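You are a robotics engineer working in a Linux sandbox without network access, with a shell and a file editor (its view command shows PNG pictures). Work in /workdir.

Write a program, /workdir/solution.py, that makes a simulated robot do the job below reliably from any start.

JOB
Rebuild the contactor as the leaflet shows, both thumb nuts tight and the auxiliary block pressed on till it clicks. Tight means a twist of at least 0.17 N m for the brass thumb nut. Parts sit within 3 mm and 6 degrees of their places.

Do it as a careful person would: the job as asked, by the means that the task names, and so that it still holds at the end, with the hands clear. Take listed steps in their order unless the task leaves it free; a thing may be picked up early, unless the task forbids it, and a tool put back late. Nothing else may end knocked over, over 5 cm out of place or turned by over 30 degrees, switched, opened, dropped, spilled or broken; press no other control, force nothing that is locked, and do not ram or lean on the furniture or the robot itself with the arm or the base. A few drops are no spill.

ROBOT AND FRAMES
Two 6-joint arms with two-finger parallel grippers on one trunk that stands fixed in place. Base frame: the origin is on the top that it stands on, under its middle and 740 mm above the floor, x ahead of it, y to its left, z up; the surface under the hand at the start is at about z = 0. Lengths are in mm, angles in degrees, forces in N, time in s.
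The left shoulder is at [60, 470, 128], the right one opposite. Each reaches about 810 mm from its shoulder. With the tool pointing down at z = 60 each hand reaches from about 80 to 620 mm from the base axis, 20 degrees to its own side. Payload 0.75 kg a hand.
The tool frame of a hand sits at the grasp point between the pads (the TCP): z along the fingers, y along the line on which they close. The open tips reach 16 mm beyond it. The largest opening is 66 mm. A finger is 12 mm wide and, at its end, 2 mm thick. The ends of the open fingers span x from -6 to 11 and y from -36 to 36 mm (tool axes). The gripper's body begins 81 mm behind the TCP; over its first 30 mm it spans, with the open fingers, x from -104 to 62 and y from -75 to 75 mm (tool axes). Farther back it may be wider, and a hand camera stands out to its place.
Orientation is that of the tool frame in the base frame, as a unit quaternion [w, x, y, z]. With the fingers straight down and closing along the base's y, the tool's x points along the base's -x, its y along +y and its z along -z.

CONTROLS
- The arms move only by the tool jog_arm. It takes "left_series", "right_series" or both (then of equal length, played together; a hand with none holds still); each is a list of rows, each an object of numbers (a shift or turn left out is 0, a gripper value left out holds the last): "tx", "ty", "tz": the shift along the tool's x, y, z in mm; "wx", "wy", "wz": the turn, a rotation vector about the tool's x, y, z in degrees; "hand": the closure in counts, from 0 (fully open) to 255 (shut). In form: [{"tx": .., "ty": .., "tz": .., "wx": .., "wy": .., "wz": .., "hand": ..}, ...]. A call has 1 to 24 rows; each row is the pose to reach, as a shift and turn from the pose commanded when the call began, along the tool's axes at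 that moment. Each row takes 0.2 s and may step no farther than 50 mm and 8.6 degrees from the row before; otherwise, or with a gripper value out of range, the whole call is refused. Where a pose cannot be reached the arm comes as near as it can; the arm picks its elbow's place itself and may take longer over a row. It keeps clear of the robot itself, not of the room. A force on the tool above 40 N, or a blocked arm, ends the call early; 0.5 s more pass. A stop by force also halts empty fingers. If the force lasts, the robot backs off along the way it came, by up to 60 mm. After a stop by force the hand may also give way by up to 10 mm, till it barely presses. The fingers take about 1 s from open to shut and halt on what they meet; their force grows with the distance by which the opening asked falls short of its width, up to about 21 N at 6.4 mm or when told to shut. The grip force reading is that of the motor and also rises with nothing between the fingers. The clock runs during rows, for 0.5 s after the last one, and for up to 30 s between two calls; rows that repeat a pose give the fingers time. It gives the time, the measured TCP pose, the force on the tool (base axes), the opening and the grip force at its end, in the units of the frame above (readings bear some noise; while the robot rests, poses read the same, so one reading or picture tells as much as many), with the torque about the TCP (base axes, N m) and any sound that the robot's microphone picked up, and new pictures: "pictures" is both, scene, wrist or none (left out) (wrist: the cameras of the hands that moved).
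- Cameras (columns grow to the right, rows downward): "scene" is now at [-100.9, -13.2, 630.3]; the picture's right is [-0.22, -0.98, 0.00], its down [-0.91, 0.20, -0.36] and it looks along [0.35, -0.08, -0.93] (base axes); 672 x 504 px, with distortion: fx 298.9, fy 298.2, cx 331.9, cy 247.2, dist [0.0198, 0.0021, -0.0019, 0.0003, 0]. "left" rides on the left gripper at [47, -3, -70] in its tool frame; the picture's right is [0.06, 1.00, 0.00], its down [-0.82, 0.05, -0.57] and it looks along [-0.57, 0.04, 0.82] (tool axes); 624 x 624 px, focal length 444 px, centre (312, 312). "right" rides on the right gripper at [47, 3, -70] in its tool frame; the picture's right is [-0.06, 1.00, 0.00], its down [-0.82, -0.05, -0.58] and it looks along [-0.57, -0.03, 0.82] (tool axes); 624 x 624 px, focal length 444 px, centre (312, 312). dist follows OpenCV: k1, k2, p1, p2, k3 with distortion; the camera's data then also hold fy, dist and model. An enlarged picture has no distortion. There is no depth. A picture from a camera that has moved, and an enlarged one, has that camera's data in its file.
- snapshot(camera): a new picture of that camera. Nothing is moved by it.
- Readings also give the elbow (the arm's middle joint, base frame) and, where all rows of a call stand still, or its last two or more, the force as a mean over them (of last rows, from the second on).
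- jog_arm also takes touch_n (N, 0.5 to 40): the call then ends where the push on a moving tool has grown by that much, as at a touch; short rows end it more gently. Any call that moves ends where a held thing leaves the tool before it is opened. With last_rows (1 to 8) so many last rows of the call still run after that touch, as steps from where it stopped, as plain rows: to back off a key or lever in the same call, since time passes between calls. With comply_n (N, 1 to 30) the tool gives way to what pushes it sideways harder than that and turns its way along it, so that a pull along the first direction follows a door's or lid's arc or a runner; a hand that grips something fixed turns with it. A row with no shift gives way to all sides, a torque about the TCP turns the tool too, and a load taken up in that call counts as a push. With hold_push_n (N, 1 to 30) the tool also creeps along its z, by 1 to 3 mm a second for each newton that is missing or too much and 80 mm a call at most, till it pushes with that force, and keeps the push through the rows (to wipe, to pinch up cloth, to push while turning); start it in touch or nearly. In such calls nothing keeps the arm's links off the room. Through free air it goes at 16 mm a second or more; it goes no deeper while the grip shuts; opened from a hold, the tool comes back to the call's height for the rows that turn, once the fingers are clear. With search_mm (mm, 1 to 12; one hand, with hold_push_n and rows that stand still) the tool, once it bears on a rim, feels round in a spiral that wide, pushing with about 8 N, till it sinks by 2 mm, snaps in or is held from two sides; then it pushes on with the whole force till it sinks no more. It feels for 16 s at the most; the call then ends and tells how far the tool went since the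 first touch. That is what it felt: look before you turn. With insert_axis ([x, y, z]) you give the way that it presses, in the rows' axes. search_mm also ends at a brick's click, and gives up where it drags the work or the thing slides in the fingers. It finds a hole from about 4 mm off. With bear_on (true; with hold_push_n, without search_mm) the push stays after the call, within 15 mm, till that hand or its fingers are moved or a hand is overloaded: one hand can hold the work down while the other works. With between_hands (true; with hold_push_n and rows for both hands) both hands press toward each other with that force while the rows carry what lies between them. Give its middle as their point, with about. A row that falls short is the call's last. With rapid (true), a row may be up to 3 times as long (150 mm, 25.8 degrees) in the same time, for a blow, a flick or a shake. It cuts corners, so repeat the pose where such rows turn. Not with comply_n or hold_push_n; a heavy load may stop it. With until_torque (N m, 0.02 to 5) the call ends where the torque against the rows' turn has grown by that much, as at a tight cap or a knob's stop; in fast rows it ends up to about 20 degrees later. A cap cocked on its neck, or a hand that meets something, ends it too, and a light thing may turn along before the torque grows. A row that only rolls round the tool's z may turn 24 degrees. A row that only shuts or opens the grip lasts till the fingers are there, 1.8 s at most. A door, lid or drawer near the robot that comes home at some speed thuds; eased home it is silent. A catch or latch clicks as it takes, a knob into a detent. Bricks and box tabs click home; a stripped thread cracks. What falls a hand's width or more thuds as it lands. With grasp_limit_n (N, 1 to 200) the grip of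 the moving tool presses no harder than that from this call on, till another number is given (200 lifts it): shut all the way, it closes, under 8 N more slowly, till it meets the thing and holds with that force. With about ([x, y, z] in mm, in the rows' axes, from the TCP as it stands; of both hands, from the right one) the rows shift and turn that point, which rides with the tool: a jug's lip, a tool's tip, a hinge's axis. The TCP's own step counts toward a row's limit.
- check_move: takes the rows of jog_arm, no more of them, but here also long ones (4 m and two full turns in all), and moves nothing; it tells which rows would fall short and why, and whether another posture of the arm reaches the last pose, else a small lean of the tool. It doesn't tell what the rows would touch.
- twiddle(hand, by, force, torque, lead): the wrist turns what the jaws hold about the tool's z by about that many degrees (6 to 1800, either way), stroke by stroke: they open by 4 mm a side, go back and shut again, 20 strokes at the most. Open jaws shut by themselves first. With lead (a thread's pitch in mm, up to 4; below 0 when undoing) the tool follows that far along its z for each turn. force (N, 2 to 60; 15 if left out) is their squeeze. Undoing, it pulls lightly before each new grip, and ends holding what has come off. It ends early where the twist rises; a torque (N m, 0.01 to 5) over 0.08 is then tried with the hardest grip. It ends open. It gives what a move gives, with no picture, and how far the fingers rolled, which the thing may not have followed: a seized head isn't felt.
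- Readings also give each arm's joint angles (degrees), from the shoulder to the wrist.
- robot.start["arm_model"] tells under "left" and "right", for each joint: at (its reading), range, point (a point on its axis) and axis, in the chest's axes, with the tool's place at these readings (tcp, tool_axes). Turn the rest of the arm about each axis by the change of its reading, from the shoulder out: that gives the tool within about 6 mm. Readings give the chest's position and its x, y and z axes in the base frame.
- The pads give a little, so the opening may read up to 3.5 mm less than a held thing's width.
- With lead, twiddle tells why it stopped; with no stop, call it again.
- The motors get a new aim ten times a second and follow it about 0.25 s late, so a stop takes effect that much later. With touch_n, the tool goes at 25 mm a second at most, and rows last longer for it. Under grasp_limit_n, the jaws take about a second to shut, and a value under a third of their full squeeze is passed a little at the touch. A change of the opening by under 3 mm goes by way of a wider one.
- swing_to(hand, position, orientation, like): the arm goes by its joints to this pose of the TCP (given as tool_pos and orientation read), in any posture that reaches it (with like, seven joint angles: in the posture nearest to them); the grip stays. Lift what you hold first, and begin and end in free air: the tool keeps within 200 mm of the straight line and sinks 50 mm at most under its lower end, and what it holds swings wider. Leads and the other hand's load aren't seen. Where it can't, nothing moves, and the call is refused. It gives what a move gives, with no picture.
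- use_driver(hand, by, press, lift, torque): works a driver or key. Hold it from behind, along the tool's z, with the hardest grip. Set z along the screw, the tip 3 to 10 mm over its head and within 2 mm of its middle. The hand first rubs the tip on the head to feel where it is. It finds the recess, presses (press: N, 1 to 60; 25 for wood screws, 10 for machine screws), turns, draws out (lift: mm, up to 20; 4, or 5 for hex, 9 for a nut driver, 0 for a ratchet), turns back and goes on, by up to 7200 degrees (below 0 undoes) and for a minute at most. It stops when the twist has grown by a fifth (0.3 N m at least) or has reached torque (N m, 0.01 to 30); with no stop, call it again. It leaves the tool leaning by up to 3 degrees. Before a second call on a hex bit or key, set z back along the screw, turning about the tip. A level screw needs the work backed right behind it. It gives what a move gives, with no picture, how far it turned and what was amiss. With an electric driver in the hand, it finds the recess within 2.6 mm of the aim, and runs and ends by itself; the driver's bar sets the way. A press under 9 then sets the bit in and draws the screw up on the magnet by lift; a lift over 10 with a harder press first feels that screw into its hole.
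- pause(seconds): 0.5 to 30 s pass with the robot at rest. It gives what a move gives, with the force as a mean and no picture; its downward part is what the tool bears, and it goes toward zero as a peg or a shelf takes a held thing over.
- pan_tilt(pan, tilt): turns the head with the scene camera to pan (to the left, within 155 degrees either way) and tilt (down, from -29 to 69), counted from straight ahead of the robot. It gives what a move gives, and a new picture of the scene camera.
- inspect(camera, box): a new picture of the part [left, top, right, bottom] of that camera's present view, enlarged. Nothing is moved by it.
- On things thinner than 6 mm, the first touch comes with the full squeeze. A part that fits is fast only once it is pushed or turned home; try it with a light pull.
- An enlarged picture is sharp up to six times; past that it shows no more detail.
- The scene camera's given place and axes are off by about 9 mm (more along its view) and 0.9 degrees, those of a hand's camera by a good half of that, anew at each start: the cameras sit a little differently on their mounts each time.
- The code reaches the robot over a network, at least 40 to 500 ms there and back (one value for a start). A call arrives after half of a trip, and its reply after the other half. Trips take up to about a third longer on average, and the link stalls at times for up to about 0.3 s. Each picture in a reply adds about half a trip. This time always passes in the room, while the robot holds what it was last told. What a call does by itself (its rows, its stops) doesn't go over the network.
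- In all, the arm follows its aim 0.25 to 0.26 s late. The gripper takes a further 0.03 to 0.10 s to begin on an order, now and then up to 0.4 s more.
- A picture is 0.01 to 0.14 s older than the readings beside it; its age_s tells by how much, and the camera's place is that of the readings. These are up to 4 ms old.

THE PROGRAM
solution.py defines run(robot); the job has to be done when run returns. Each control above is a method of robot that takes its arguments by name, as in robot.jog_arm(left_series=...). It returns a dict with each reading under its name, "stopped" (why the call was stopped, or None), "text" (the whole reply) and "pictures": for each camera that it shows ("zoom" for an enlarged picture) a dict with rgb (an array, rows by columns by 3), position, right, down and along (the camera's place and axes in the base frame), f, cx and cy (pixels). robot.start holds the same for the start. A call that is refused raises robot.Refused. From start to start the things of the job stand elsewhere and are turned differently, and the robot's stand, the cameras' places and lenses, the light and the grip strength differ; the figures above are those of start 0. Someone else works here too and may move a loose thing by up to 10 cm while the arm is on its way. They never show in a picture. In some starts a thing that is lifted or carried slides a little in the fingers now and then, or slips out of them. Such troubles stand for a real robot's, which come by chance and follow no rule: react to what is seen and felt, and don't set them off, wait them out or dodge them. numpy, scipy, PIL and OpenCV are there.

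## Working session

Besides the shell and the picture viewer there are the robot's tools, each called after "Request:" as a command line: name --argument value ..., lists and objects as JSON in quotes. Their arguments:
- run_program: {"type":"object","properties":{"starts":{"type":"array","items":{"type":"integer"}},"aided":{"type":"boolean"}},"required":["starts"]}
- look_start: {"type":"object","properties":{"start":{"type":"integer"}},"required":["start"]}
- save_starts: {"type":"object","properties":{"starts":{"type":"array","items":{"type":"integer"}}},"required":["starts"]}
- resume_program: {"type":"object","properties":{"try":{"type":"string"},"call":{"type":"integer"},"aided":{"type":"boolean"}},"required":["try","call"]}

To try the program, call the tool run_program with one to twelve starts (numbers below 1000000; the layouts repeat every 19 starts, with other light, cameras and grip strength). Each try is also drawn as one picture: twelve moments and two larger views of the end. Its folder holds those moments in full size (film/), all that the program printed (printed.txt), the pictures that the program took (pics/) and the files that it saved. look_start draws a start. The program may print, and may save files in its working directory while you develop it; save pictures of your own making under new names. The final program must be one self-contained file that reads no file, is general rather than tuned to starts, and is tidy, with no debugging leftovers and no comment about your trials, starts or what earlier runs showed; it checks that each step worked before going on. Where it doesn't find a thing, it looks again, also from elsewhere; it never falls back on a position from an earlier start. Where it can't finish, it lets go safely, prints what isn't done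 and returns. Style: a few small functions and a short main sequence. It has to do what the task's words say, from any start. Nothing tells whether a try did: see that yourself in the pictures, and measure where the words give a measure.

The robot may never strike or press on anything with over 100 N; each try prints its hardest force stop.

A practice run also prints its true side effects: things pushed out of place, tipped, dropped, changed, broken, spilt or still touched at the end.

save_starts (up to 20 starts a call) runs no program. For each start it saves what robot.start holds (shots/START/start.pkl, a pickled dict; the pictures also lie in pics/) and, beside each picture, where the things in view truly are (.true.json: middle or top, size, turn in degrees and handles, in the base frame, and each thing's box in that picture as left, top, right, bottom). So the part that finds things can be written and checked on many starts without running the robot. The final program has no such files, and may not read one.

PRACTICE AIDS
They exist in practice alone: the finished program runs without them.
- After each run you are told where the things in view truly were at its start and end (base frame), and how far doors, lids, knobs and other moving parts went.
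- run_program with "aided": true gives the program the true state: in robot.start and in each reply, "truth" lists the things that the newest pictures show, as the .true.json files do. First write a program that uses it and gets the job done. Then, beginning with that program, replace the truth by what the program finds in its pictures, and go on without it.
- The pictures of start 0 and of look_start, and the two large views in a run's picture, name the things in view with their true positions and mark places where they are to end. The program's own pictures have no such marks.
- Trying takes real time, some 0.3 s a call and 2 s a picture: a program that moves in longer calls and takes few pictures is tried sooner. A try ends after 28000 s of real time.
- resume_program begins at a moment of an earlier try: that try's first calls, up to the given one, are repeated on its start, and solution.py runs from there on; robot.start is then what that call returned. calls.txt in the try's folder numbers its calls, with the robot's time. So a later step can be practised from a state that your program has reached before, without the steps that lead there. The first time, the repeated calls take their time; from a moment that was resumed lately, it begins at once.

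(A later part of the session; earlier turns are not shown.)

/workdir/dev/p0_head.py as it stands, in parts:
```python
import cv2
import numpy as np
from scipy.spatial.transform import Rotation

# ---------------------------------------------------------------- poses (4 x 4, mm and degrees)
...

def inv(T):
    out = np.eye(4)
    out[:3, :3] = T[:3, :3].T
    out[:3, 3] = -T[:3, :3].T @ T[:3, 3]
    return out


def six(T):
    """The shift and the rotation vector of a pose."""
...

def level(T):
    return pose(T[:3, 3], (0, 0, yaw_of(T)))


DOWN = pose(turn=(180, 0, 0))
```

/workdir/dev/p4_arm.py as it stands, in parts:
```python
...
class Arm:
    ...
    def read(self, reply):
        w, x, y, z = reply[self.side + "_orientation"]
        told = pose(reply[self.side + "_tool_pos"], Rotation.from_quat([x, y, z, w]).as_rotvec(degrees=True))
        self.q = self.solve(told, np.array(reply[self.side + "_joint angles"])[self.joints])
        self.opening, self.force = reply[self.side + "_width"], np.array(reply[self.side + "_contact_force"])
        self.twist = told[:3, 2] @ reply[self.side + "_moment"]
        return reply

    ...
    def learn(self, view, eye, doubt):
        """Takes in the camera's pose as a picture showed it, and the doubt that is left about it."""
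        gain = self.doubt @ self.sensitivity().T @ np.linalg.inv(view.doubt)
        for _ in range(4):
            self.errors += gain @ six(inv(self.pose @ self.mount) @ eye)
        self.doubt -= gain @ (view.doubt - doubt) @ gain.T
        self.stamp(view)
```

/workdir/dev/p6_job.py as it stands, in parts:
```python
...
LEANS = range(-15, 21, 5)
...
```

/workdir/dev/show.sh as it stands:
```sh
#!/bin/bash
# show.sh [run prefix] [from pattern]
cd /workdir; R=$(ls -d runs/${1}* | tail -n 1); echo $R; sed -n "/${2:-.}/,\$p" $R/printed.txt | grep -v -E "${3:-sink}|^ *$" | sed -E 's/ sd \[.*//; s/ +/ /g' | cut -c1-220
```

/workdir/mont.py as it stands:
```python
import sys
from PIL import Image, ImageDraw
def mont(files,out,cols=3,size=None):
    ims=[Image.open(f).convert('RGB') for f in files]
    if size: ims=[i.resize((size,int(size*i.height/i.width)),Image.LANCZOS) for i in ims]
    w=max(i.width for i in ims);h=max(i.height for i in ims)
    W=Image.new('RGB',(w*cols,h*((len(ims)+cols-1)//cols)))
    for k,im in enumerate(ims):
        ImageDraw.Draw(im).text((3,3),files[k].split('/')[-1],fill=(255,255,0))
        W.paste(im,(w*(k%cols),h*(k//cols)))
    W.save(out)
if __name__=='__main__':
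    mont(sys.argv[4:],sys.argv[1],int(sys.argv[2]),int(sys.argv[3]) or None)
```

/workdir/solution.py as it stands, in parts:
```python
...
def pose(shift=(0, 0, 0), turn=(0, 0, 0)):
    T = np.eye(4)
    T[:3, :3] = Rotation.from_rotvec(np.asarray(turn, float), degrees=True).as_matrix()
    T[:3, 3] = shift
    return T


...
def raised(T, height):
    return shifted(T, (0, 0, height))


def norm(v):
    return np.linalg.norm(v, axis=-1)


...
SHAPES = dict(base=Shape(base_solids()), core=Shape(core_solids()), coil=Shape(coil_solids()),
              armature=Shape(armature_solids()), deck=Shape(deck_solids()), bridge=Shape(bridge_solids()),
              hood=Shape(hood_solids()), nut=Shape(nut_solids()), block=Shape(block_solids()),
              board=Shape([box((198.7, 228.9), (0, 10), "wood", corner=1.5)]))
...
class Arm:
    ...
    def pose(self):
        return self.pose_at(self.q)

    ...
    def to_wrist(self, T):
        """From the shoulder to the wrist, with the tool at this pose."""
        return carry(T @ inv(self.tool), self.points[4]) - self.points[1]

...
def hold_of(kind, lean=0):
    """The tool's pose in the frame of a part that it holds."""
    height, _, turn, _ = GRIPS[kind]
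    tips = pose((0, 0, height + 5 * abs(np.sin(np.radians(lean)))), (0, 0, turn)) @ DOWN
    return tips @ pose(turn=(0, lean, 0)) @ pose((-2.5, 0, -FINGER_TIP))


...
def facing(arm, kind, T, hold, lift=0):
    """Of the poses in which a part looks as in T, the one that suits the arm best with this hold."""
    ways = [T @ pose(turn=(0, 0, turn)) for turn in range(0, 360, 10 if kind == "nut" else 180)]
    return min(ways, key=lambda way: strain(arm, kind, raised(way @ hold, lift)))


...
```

View /tmp/m.png

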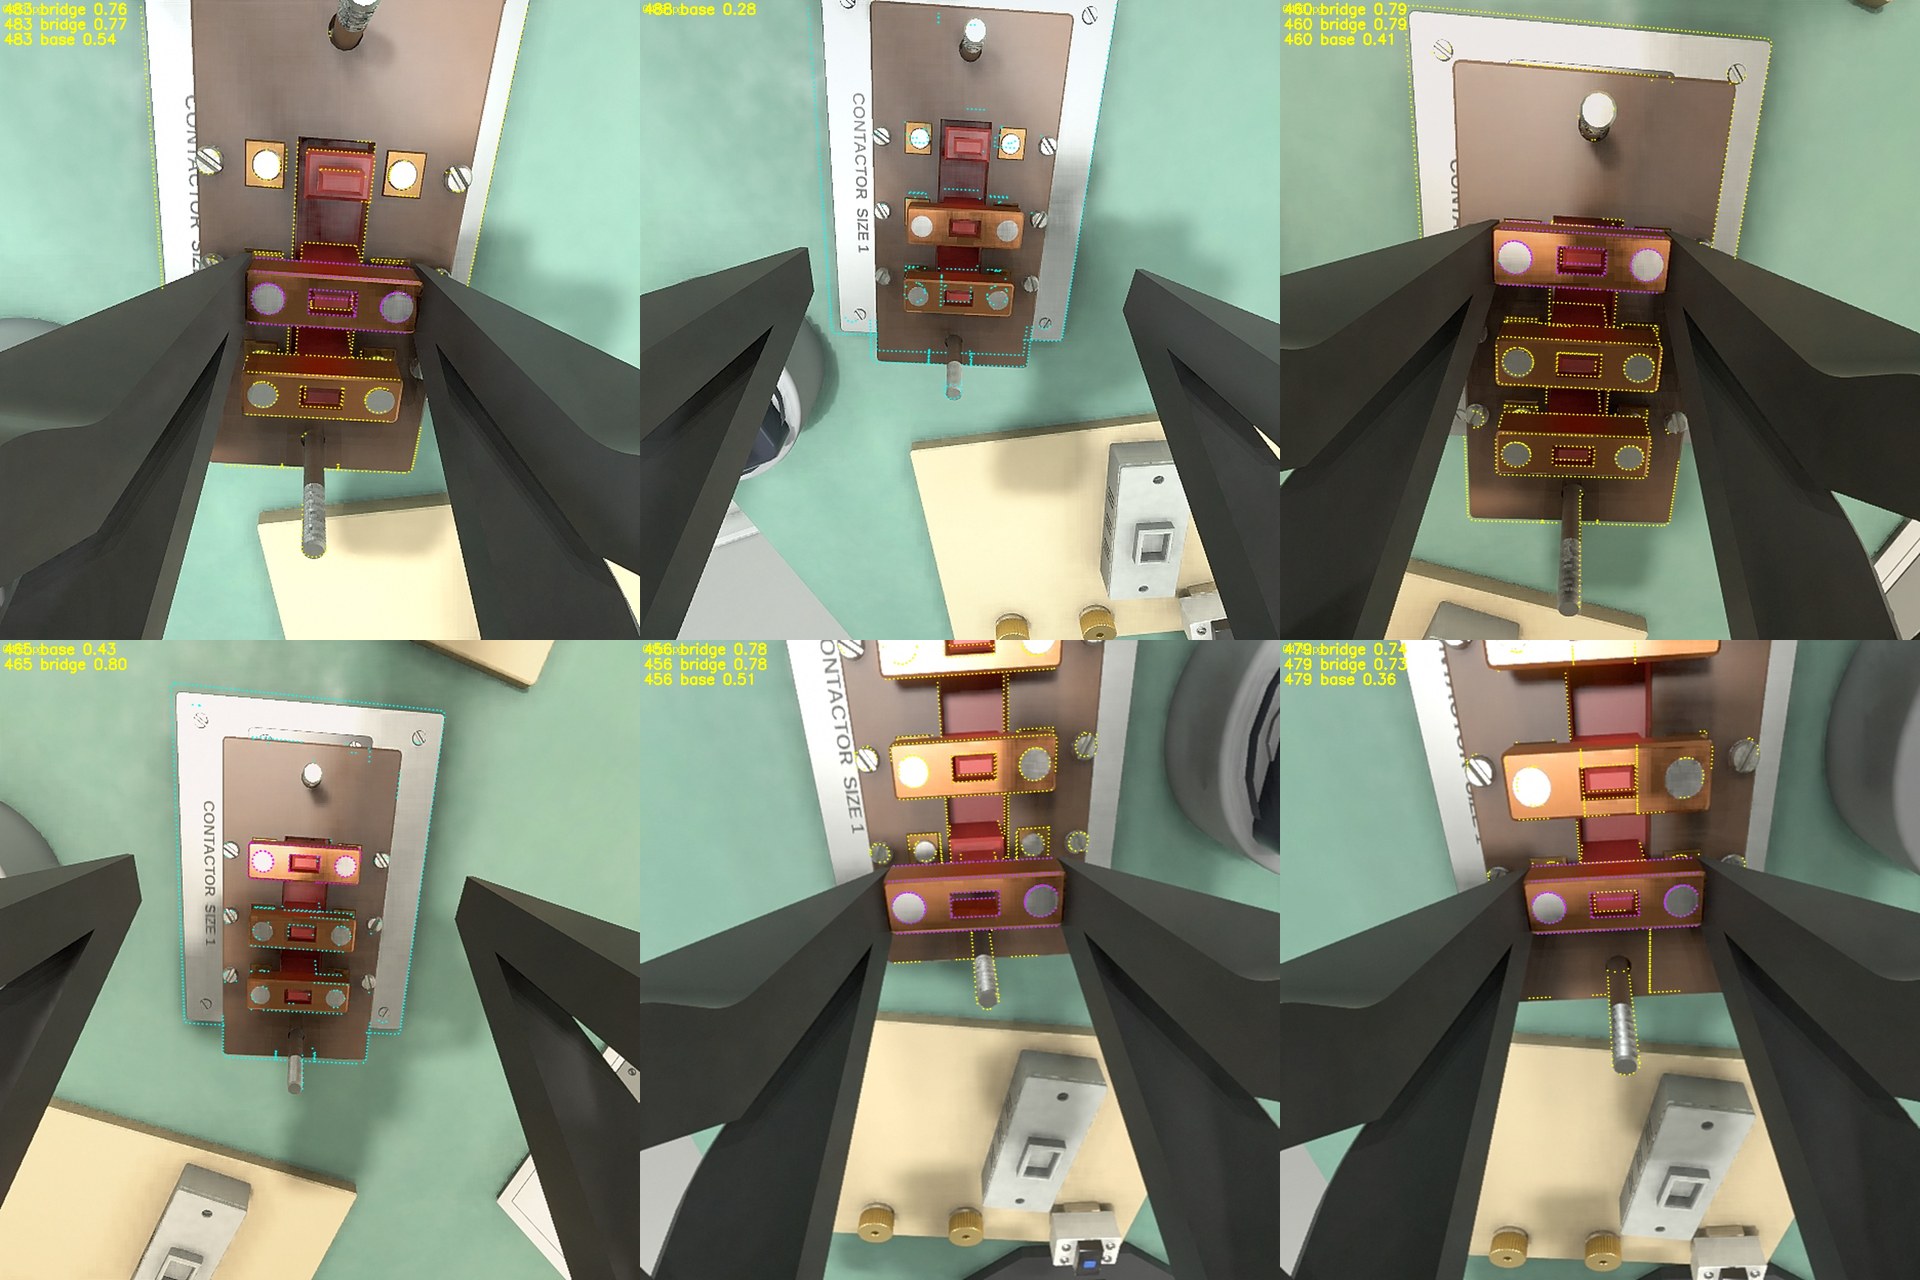

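```bash
cd /workdir; cat > dev/ld.py <<'E'
import sys,pickle,numpy as np
sys.path.insert(0,'/workdir')
import solution as S
from solution import *
def load(p):
    class U(pickle.Unpickler):
        def persistent_load(s,k): return None if k=='robot' else S.SHAPES[k[6:]] if k[0]=='s' else getattr(S,k[6:])
    return U(open(p,'rb')).load()
E
python3 - <<'E'
import sys,glob; sys.path.insert(0,'/workdir/dev')
from ld import *
for f in sorted(glob.glob('runs/025_start3/cp_*')):
    j=load(f); R=j.base.pose[:3,:3]; print(f,abs(R@R.T-np.eye(3)).max())
j=load('runs/025_start0/cp_0108.pkl'); arm=j.arms[0]
print(arm.points)
for kind,al in [('coil',0),('armature',0),('bridge',-22),('bridge',22)]:
  for lean in (-15,-10,0,5,10,15,20):
    seat=j.base.pose@pose((al,0,dict(coil=25,armature=53,bridge=85)[kind])); hold=hold_of(kind,lean)
    r=[]
    for z in (0,128-seat[2,3]):
        T=raised(facing(arm,kind,seat,hold,z)@hold,z); r.append((round(norm(arm.to_wrist(T))),arm.to_wrist(T).round()))
    print(kind,al,lean,r)
E
```

```text
runs/025_start3/cp_0025.pkl 2.864375403532904e-14
runs/025_start3/cp_0095.pkl 2.3228086121207525e-12
runs/025_start3/cp_0160.pkl 1.881417244220529e-10
runs/025_start3/cp_0227.pkl 1.5239250084064793e-08
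runs/025_start3/cp_0292.pkl 1.3709293611441353e-07
runs/025_start3/cp_0347.pkl 1.1098550255717043e-05
runs/025_start3/cp_0402.pkl 0.000899123189363138
[[ 60.  470.   79.8]
 [ 60.  470.  127.8]
 [143.8 364.3 402.3]
 [267.6 208.  418.6]
 [329.6 129.9 426.8]
 [328.1 131.7 322. ]]
coil 0 -15 [(494, array([ 119., -466.,  116.])), (528, array([ 119., -466.,  219.]))]
coil 0 -10 [(513, array([ 119., -484.,  119.])), (546, array([ 119., -484.,  222.]))]
coil 0 0 [(549, array([ 120., -522.,  121.])), (580, array([ 120., -522.,  224.]))]
coil 0 5 [(567, array([ 121., -541.,  120.])), (597, array([ 121., -541.,  223.]))]
coil 0 10 [(584, array([ 121., -559.,  118.])), (613, array([ 121., -559.,  221.]))]
coil 0 15 [(601, array([ 122., -577.,  114.])), (629, array([ 122., -577.,  217.]))]
coil 0 20 [(617, array([ 122., -595.,  109.])), (644, array([ 122., -595.,  212.]))]
armature 0 -15 [(505, array([ 119., -466.,  153.])), (532, array([ 119., -466.,  228.]))]
armature 0 -10 [(523, array([ 119., -484.,  156.])), (550, array([ 119., -484.,  231.]))]
armature 0 0 [(558, array([ 120., -522.,  158.])), (584, array([ 120., -522.,  233.]))]
armature 0 5 [(576, array([ 121., -541.,  158.])), (601, array([ 121., -541.,  233.]))]
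armature 0 10 [(593, array([ 121., -559.,  156.])), (617, array([ 121., -559.,  231.]))]
armature 0 15 [(609, array([ 122., -577.,  152.])), (632, array([ 122., -577.,  227.]))]
armature 0 20 [(625, array([ 122., -595.,  146.])), (647, array([ 122., -595.,  221.]))]
bridge -22 -15 [(529, array([ 119., -488.,  168.])), (545, array([ 119., -488.,  211.]))]
bridge -22 -10 [(548, array([ 120., -506.,  171.])), (563, array([ 120., -506.,  214.]))]
bridge -22 0 [(583, array([ 121., -544.,  173.])), (597, array([ 121., -544.,  216.]))]
bridge -22 5 [(601, array([ 121., -563.,  172.])), (614, array([ 121., -563.,  215.]))]
bridge -22 10 [(618, array([ 122., -581.,  170.])), (631, array([ 122., -581.,  213.]))]
bridge -22 15 [(634, array([ 122., -599.,  166.])), (647, array([ 122., -599.,  209.]))]
bridge -22 20 [(650, array([ 123., -617.,  161.])), (662, array([ 123., -617.,  204.]))]
bridge 22 -15 [(489, array([ 118., -444.,  168.])), (505, array([ 118., -444.,  211.]))]
bridge 22 -10 [(507, array([ 119., -462.,  171.])), (523, array([ 119., -462.,  214.]))]
bridge 22 0 [(542, array([ 120., -500.,  173.])), (557, array([ 120., -500.,  216.]))]
bridge 22 5 [(559, array([ 120., -519.,  172.])), (574, array([ 120., -519.,  215.]))]
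bridge 22 10 [(576, array([ 121., -537.,  170.])), (590, array([ 121., -537.,  213.]))]
bridge 22 15 [(592, array([ 121., -555.,  166.])), (606, array([ 121., -555.,  209.]))]
bridge 22 20 [(608, array([ 122., -573.,  161.])), (621, array([ 122., -573.,  204.]))]
```

```bash
cd /workdir; grep -rn -i "coil" dev_v1/*.py dev_v2/*.py | grep -v "solids\|test_" | cut -c1-260 | head -20; dev/show.sh 025_start3 "===== coil" sink | head -28; ls runs/025_start3/fits | sed -n 1,200p | grep jpg | tr '\n' ' '
```

```text
dev_v1/ba.py:4:    for k in ('board','base','core','coil','arma','deck','hood','bridge','nut','aux'):
dev_v1/hooks.py:40:        for key,kind in (('base','base'),('core','core'),('coil','coil'),('armature','armature'),('deck','deck'),('hood','hood'),('bridge','bridge'),('nut','nut'),('auxiliary','block')):
dev_v1/main_dev.py:13:        steps=[('core',0),('coil',0),('armature',0),('deck',0),('bridge',-22),('bridge',0),('bridge',22),('hood',0)]
dev_v1/models0.py:4: coil=dict(a=45,b=48,H=22,ft=2,wa=15,wb=19,ta=41,tb=44,sx=15,sy=18,sd=5,sz=23,cr=2),
dev_v1/models0.py:30:    if name=='coil':
dev_v1/p6_job.py:5:GRIPS = dict(core=(38, 13.9, 90, 0), coil=(26, 48, 0, 15), armature=(34, 12.9, 0, 0), deck=(18.5, 55.6, 0, 0),
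dev_v1/p6_job.py:8:SEATS = dict(core=("base", 13, 6.5), coil=("core", 12, 24), armature=("base", 53, 16.5), deck=("base", 69.9, 43.1),
dev_v2/hooks.py:41:        for key,kind in (('base','base'),('core','core'),('coil','coil'),('armature','armature'),('deck','deck'),('hood','hood'),('bridge','bridge'),('nut','nut'),('auxiliary','block')):
dev_v2/main_dev.py:15:        steps=[('core',0),('coil',0),('armature',0),('deck',0),('bridge',-22),('bridge',0),('bridge',22),('hood',0),('nut',46)]
dev_v2/p6_job.py:6:GRIPS = dict(core=(17, 13.9, 90, [0]), coil=(8, 48, 0, [15]), armature=(17.5, 12.9, 0, LEANS), deck=(0, 55.6, 0, LEANS),
dev_v2/p6_job.py:9:SEATS = dict(core=("base", 13, 6.5), coil=("core", 12, 24), armature=("base", 53, 16.5), deck=("base", 69.9, 43.1),
runs/025_start3
 95 ===== coil 66
 95 lean [ 2.07 0. 1.57 0. -15. 0. ]
 97 fit coil 0.6 [-1.49 0.29 8.79 -0.19 0.21 0.27]
 99 fit coil 0.59 [ 0.15 0.02 0.46 -0.19 0.32 0.03]
 110 grip [ 1.04 1.5 -0.41 -0.14 0.17 -0.04]
 114 fit coil 0.68 [ 0.25 -0.02 0.9 0.18 -0.27 0.06]
 114 fit coil 0.68 [ 0.25 -0.02 0.9 0.19 -0.27 0.06]
 114 load 47.5 [ 1.4 0.04 -1.22 0.05 0.43 -0.06]
 117 fit coil 0.68 [ 0.08 0.03 -0.08 0.23 -0.12 -0.04]
 117 fit coil 0.68 [ 0.07 0.04 -0.09 0.29 -0.11 -0.04]
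 117 load 47.5 [ 1.4 0.11 -1.11 0.26 0.55 0.04]
 117 fit base 0.8 [-1.03 0.29 0.21 0.14 0.4 -0.15]
 117 chi 1.74
 134 fit coil 0.7 [ 0.31 0.09 0.54 -0.16 -0.91 0.09]
 134 fit coil 0.7 [ 0.31 0.09 0.55 -0.15 -0.91 0.09]
 134 load 47.5 [ 1.44 -0.04 -1.56 0.13 1.46 -0.08]
 134 fit base 0.76 [ 0.07 -0.09 0.09 -0.03 0.07 0.09]
 134 chi 0.31
 154 fit coil 0.66 [-0.05 -0.15 -0.23 -0.28 -0.36 0.02]
 154 fit coil 0.65 [-0.05 -0.15 -0.23 -0.3 -0.37 0.01]
 154 load 47.5 [ 1.18 -0.01 -1.34 -0.14 1.82 -0.17]
 154 fit base 0.59 [-0.02 -0.15 -0.09 0.08 0.54 0.07]
 154 chi 10.48
 154 seen [-0.23 -0.19 -0.33 -0.26 -0.59 0.03]
 159 fit base 0.82 [ 0.74 0.03 0.02 -0.07 -0.31 -0.11]
 159 chi 2.13
 159 fit coil 0.78 [ 0.46 -0.16 0.29 -0.6 -0.62 0.38]
0000_1.jpg 0000_2.jpg 0011.jpg 0013.jpg 0015.jpg 0017.jpg 0020.jpg 0022.jpg 0024.jpg 0028.jpg 0030.jpg 0044.jpg 0048.jpg 0070.jpg 0088.jpg 0093.jpg 0097.jpg 0099.jpg 0114.jpg 0117.jpg 0134.jpg 0154.jpg 0159.jpg 0162.jpg 0168.jpg 0184.jpg 0187.jpg 0200.jpg 0221.jpg 0226.jpg 0229.jpg 0231.jpg 0250.jpg 0253.jpg 0286.jpg 0291.jpg 0294.jpg 0300.jpg 0312.jpg 0315.jpg 0325.jpg 0341.jpg 0346.jpg 0349.jpg 0351.jpg 0364.jpg 0367.jpg 0376.jpg 0396.jpg 0401.jpg 0404.jpg 
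```

```bash
cd /workdir; R=runs/025_start3/fits; python3 mont.py /tmp/m.png 4 480 $R/0099.jpg $R/0117.jpg $R/0134.jpg $R/0154.jpg $R/0187.jpg $R/0200.jpg $R/0253.jpg $R/0286.jpg
```

```text
(no output)
```

View /tmp/m.png

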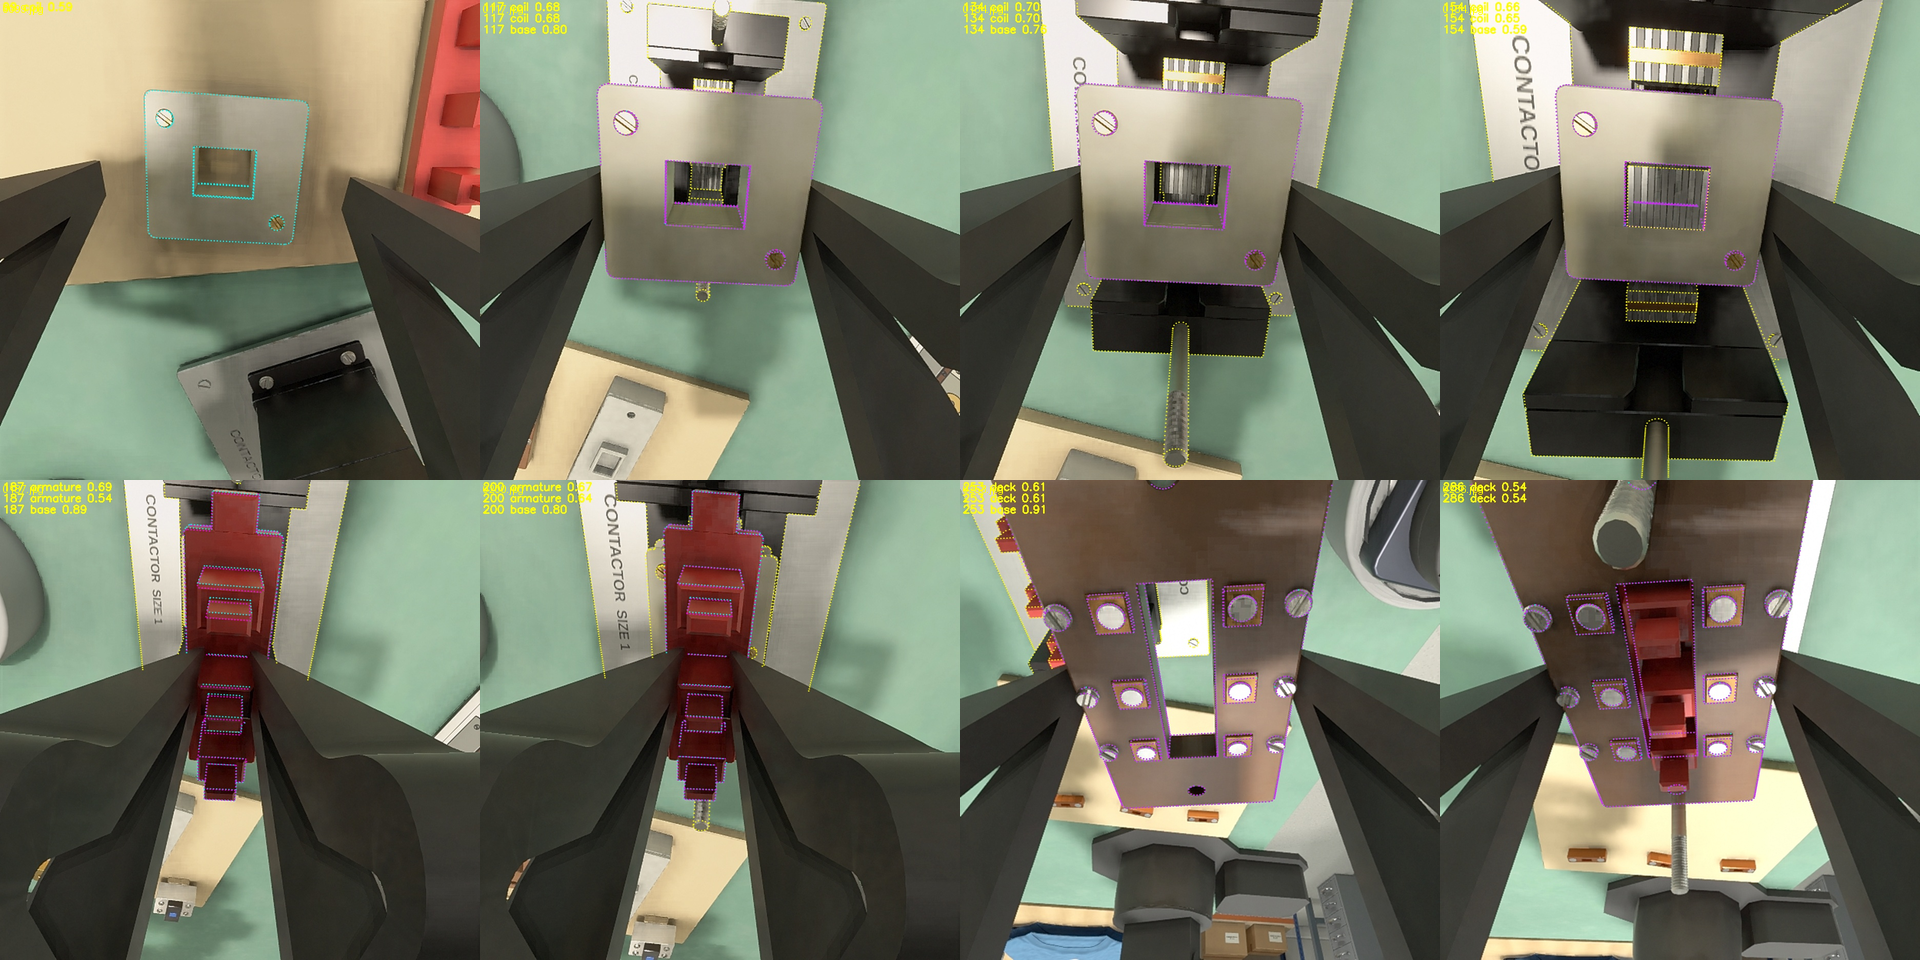

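```bash
cd /workdir; python3 - <<'E'
p='dev/p0_head.py'; s=open(p).read()
s=s.replace("""def inv(T):
    out = np.eye(4)
    out[:3, :3] = T[:3, :3].T
    out[:3, 3] = -T[:3, :3].T @ T[:3, 3]
    return out


""","")
s=s.replace("import numpy as np\n","import numpy as np\nfrom numpy.linalg import inv\n")
s=s.replace("\n\n\n\ndef level","\n\n\ndef level")
open(p,'w').write(s)
for p in ('dev/p3_vision.py','dev/p4_arm.py','dev/p5_scene.py','dev/p6_job.py'):
    s=open(p).read().replace("np.linalg.inv(","inv("); open(p,'w').write(s)
p='dev/p6_job.py'; s=open(p).read()
s=s.replace("coil=(8, 48, 0, [15])","coil=(8, 48, 0, LEANS)")
open(p,'w').write(s)
E
./build.sh
```

```text
(no output)
```

Request:
run_program --starts '[0,1,2,4]' --aided true

```text
start 0: the program ran to its end; ended at 1784 s after 1123 calls; force stops 0; side effects: none; picture: runs/026_start0/film.png
truly, at the start (base frame, mm): contactor base middle [181.0, -48.0, 57.0], turned -88.0 degrees; iron core middle [18.0, 160.0, 28.0], turned -98.0 degrees; yellow coil middle [86.0, 135.0, 21.0], turned -112.0 degrees; red armature middle [163.0, 130.0, 31.0], turned -108.0 degrees; brown contact deck middle [12.0, -236.0, 16.0], turned -89.0 degrees; grey arc hood middle [102.0, -239.0, 25.0], turned -96.0 degrees; copper contact bridge middle [41.0, 253.0, 15.0], turned -99.0 degrees; copper contact bridge middle [111.0, 235.0, 15.0], turned -116.0 degrees; copper contact bridge middle [181.0, 218.0, 15.0], turned -95.0 degrees; brass thumb nut middle [7.0, -338.0, 18.0], turned -92.0 degrees; brass thumb nut middle [69.0, -340.0, 18.0], turned -92.0 degrees; white auxiliary block middle [149.0, -334.0, 27.0], turned -84.0 degrees; contactor leaflet middle [395.0, -181.0, 133.0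], turned -87.0 degrees; magnet board middle [99.0, 189.0, 5.0], turned -104.0 degrees; housing board middle [79.0, -270.0, 9.0], turned -92.0 degrees
truly, at the end (base frame, mm): contactor base middle [176.0, -51.0, 57.0], turned -88.0 degrees; yellow coil middle [177.0, -51.0, 36.0], turned -88.0 degrees; red armature middle [177.0, -50.0, 74.0], turned -88.0 degrees; brown contact deck middle [176.0, -51.0, 76.0], turned -88.0 degrees; grey arc hood middle [176.0, -50.0, 94.0], turned -88.0 degrees; copper contact bridge middle [177.0, -50.0, 91.0], turned -88.0 degrees; copper contact bridge middle [178.0, -72.0, 91.0], turned -88.0 degrees; copper contact bridge middle [176.0, -29.0, 91.0], turned -88.0 degrees; brass thumb nut middle [175.0, -5.0, 112.0], turned -161.0 degrees; brass thumb nut middle [178.0, -96.0, 109.0], turned -112.0 degrees; white auxiliary block middle [176.0, -50.0, 118.0], turned -88.0 degrees; housing board middle [79.0, -270.0, 9.0], turned -92.0 degrees; magnet board middle [94.0, 188.0, 5.0], turned -104.0 degrees; contactor leaflet middle [395.0, -181.0, 133.0], turned -87.0 degrees

start 1: the program ran to its end; ended at 665 s after 528 calls; force stops 0; side effects: none; picture: runs/026_start1/film.png
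truly, at the start (base frame, mm): contactor base middle [142.0, -1.0, 57.0], turned -71.0 degrees; iron core middle [-7.0, 213.0, 28.0], turned -86.0 degrees; yellow coil middle [65.0, 204.0, 21.0], turned -100.0 degrees; red armature middle [141.0, 215.0, 31.0], turned -96.0 degrees; brown contact deck middle [32.0, -191.0, 16.0], turned -106.0 degrees; grey arc hood middle [117.0, -220.0, 25.0], turned -113.0 degrees; copper contact bridge middle [-4.0, 309.0, 15.0], turned -87.0 degrees; copper contact bridge middle [68.0, 307.0, 15.0], turned -104.0 degrees; copper contact bridge middle [140.0, 305.0, 15.0], turned -83.0 degrees; brass thumb nut middle [-3.0, -287.0, 18.0], turned -109.0 degrees; brass thumb nut middle [56.0, -307.0, 18.0], turned -109.0 degrees; white auxiliary block middle [134.0, -325.0, 27.0], turned -101.0 degrees; contactor leaflet middle [372.0, 110.0, 133.0], turned -89.0 degrees; magnet board middle [66.0, 259.0, 5.0], turned -92.0 degrees; housing board middle [86.0, -243.0, 9.0], turned -109.0 degrees
truly, at the end (base frame, mm): contactor base middle [142.0, -1.0, 57.0], turned -71.0 degrees; yellow coil middle [141.0, -2.0, 36.0], turned -71.0 degrees; red armature middle [142.0, -1.0, 74.0], turned -71.0 degrees; brown contact deck middle [141.0, -1.0, 76.0], turned -71.0 degrees; grey arc hood middle [115.0, -217.0, 25.0], turned -112.0 degrees; copper contact bridge middle [-10.0, 306.0, 15.0], turned -87.0 degrees; copper contact bridge middle [61.0, 306.0, 15.0], turned -103.0 degrees; copper contact bridge middle [149.0, -23.0, 91.0], turned -71.0 degrees; brass thumb nut middle [-4.0, -285.0, 18.0], turned -108.0 degrees; brass thumb nut middle [55.0, -304.0, 18.0], turned -108.0 degrees; white auxiliary block middle [133.0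, -322.0, 27.0], turned -100.0 degrees; housing board middle [84.0, -240.0, 9.0], turned -108.0 degrees; magnet board middle [61.0, 256.0, 5.0], turned -92.0 degrees; contactor leaflet middle [372.0, 110.0, 133.0], turned -89.0 degrees

start 2: the program ran to its end; ended at 1232 s after 879 calls; force stops 0; side effects: none; picture: runs/026_start2/film.png
truly, at the start (base frame, mm): contactor base middle [155.0, 38.0, 57.0], turned -117.0 degrees; iron core middle [48.0, 224.0, 28.0], turned -75.0 degrees; yellow coil middle [120.0, 228.0, 21.0], turned -89.0 degrees; red armature middle [193.0, 253.0, 31.0], turned -85.0 degrees; brown contact deck middle [92.0, -171.0, 16.0], turned -102.0 degrees; grey arc hood middle [179.0, -194.0, 25.0], turned -109.0 degrees; copper contact bridge middle [32.0, 319.0, 15.0], turned -76.0 degrees; copper contact bridge middle [103.0, 330.0, 15.0], turned -93.0 degrees; copper contact bridge middle [174.0, 342.0, 15.0], turned -72.0 degrees; brass thumb nut middle [64.0, -269.0, 18.0], turned -105.0 degrees; brass thumb nut middle [123.0, -285.0, 18.0], turned -105.0 degrees; white auxiliary block middle [203.0, -298.0, 27.0], turned -97.0 degrees; magnet board middle [111.0, 283.0, 5.0], turned -81.0 degrees; housing board middle [149.0, -219.0, 9.0], turned -105.0 degrees; contactor leaflet middle [473.0, 58.0, 133.0], turned -99.0 degrees
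truly, at the end (base frame, mm): contactor base middle [154.0, 36.0, 57.0], turned -117.0 degrees; iron core middle [154.0, 36.0, 31.0], turned -117.0 degrees; yellow coil middle [154.0, 35.0, 36.0], turned -117.0 degrees; brown contact deck middle [154.0, 36.0, 76.0], turned -117.0 degrees; grey arc hood middle [154.0, 37.0, 94.0], turned -117.0 degrees; brass thumb nut middle [133.0, -5.0, 109.0], turned -124.0 degrees; brass thumb nut middle [175.0, 77.0, 114.0], turned -146.0 degrees; white auxiliary block middle [202.0, -299.0, 27.0], turned -97.0 degrees; housing board middle [149.0, -220.0, 9.0], turned -105.0 degrees; magnet board middle [111.0, 283.0, 5.0], turned -81.0 degrees; contactor leaflet middle [473.0, 58.0, 133.0], turned -99.0 degrees

start 4: the program ran to its end; ended at 644 s after 403 calls; force stops 0; side effects: none; picture: runs/026_start4/film.png
truly, at the start (base frame, mm): contactor base middle [126.0, -4.0, 57.0], turned 90.0 degrees; iron core middle [199.0, -203.0, 28.0], turned 91.0 degrees; yellow coil middle [128.0, -190.0, 21.0], turned 77.0 degrees; red armature middle [51.0, -196.0, 31.0], turned 81.0 degrees; brown contact deck middle [187.0, 195.0, 16.0], turned 84.0 degrees; grey arc hood middle [98.0, 210.0, 25.0], turned 77.0 degrees; copper contact bridge middle [191.0, -299.0, 15.0], turned 90.0 degrees; copper contact bridge middle [119.0, -293.0, 15.0], turned 73.0 degrees; copper contact bridge middle [47.0, -286.0, 15.0], turned 94.0 degrees; brass thumb nut middle [205.0, 295.0, 18.0], turned 81.0 degrees; brass thumb nut middle [144.0, 305.0, 18.0], turned 81.0 degrees; white auxiliary block middle [64.0, 311.0, 27.0], turned 89.0 degrees; magnet board middle [123.0, -245.0, 5.0], turned 85.0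 degrees; housing board middle [125.0, 238.0, 9.0], turned 81.0 degrees
truly, at the end (base frame, mm): contactor base middle [126.0, -4.0, 57.0], turned 90.0 degrees; yellow coil middle [126.0, -3.0, 36.0], turned 89.0 degrees; red armature middle [126.0, -3.0, 74.0], turned 90.0 degrees; brown contact deck middle [125.0, -3.0, 76.0], turned 90.0 degrees; grey arc hood middle [97.0, 210.0, 25.0], turned 77.0 degrees; copper contact bridge middle [125.0, -25.0, 91.0], turned 90.0 degrees; copper contact bridge middle [114.0, -210.0, 16.0], turned -56.0 degrees; copper contact bridge middle [48.0, -286.0, 15.0], turned 94.0 degrees; brass thumb nut middle [204.0, 296.0, 18.0], turned 81.0 degrees; brass thumb nut middle [143.0, 306.0, 18.0], turned 81.0 degrees; white auxiliary block middle [63.0, 311.0, 27.0], turned 89.0 degrees; housing board middle [124.0, 238.0, 9.0], turned 81.0 degrees; magnet board middle [124.0, -245.0, 5.0], turned 85.0 degrees; contactor leaflet middle [-176.0, 51.0, 133.0], turned 91.0 degrees
```

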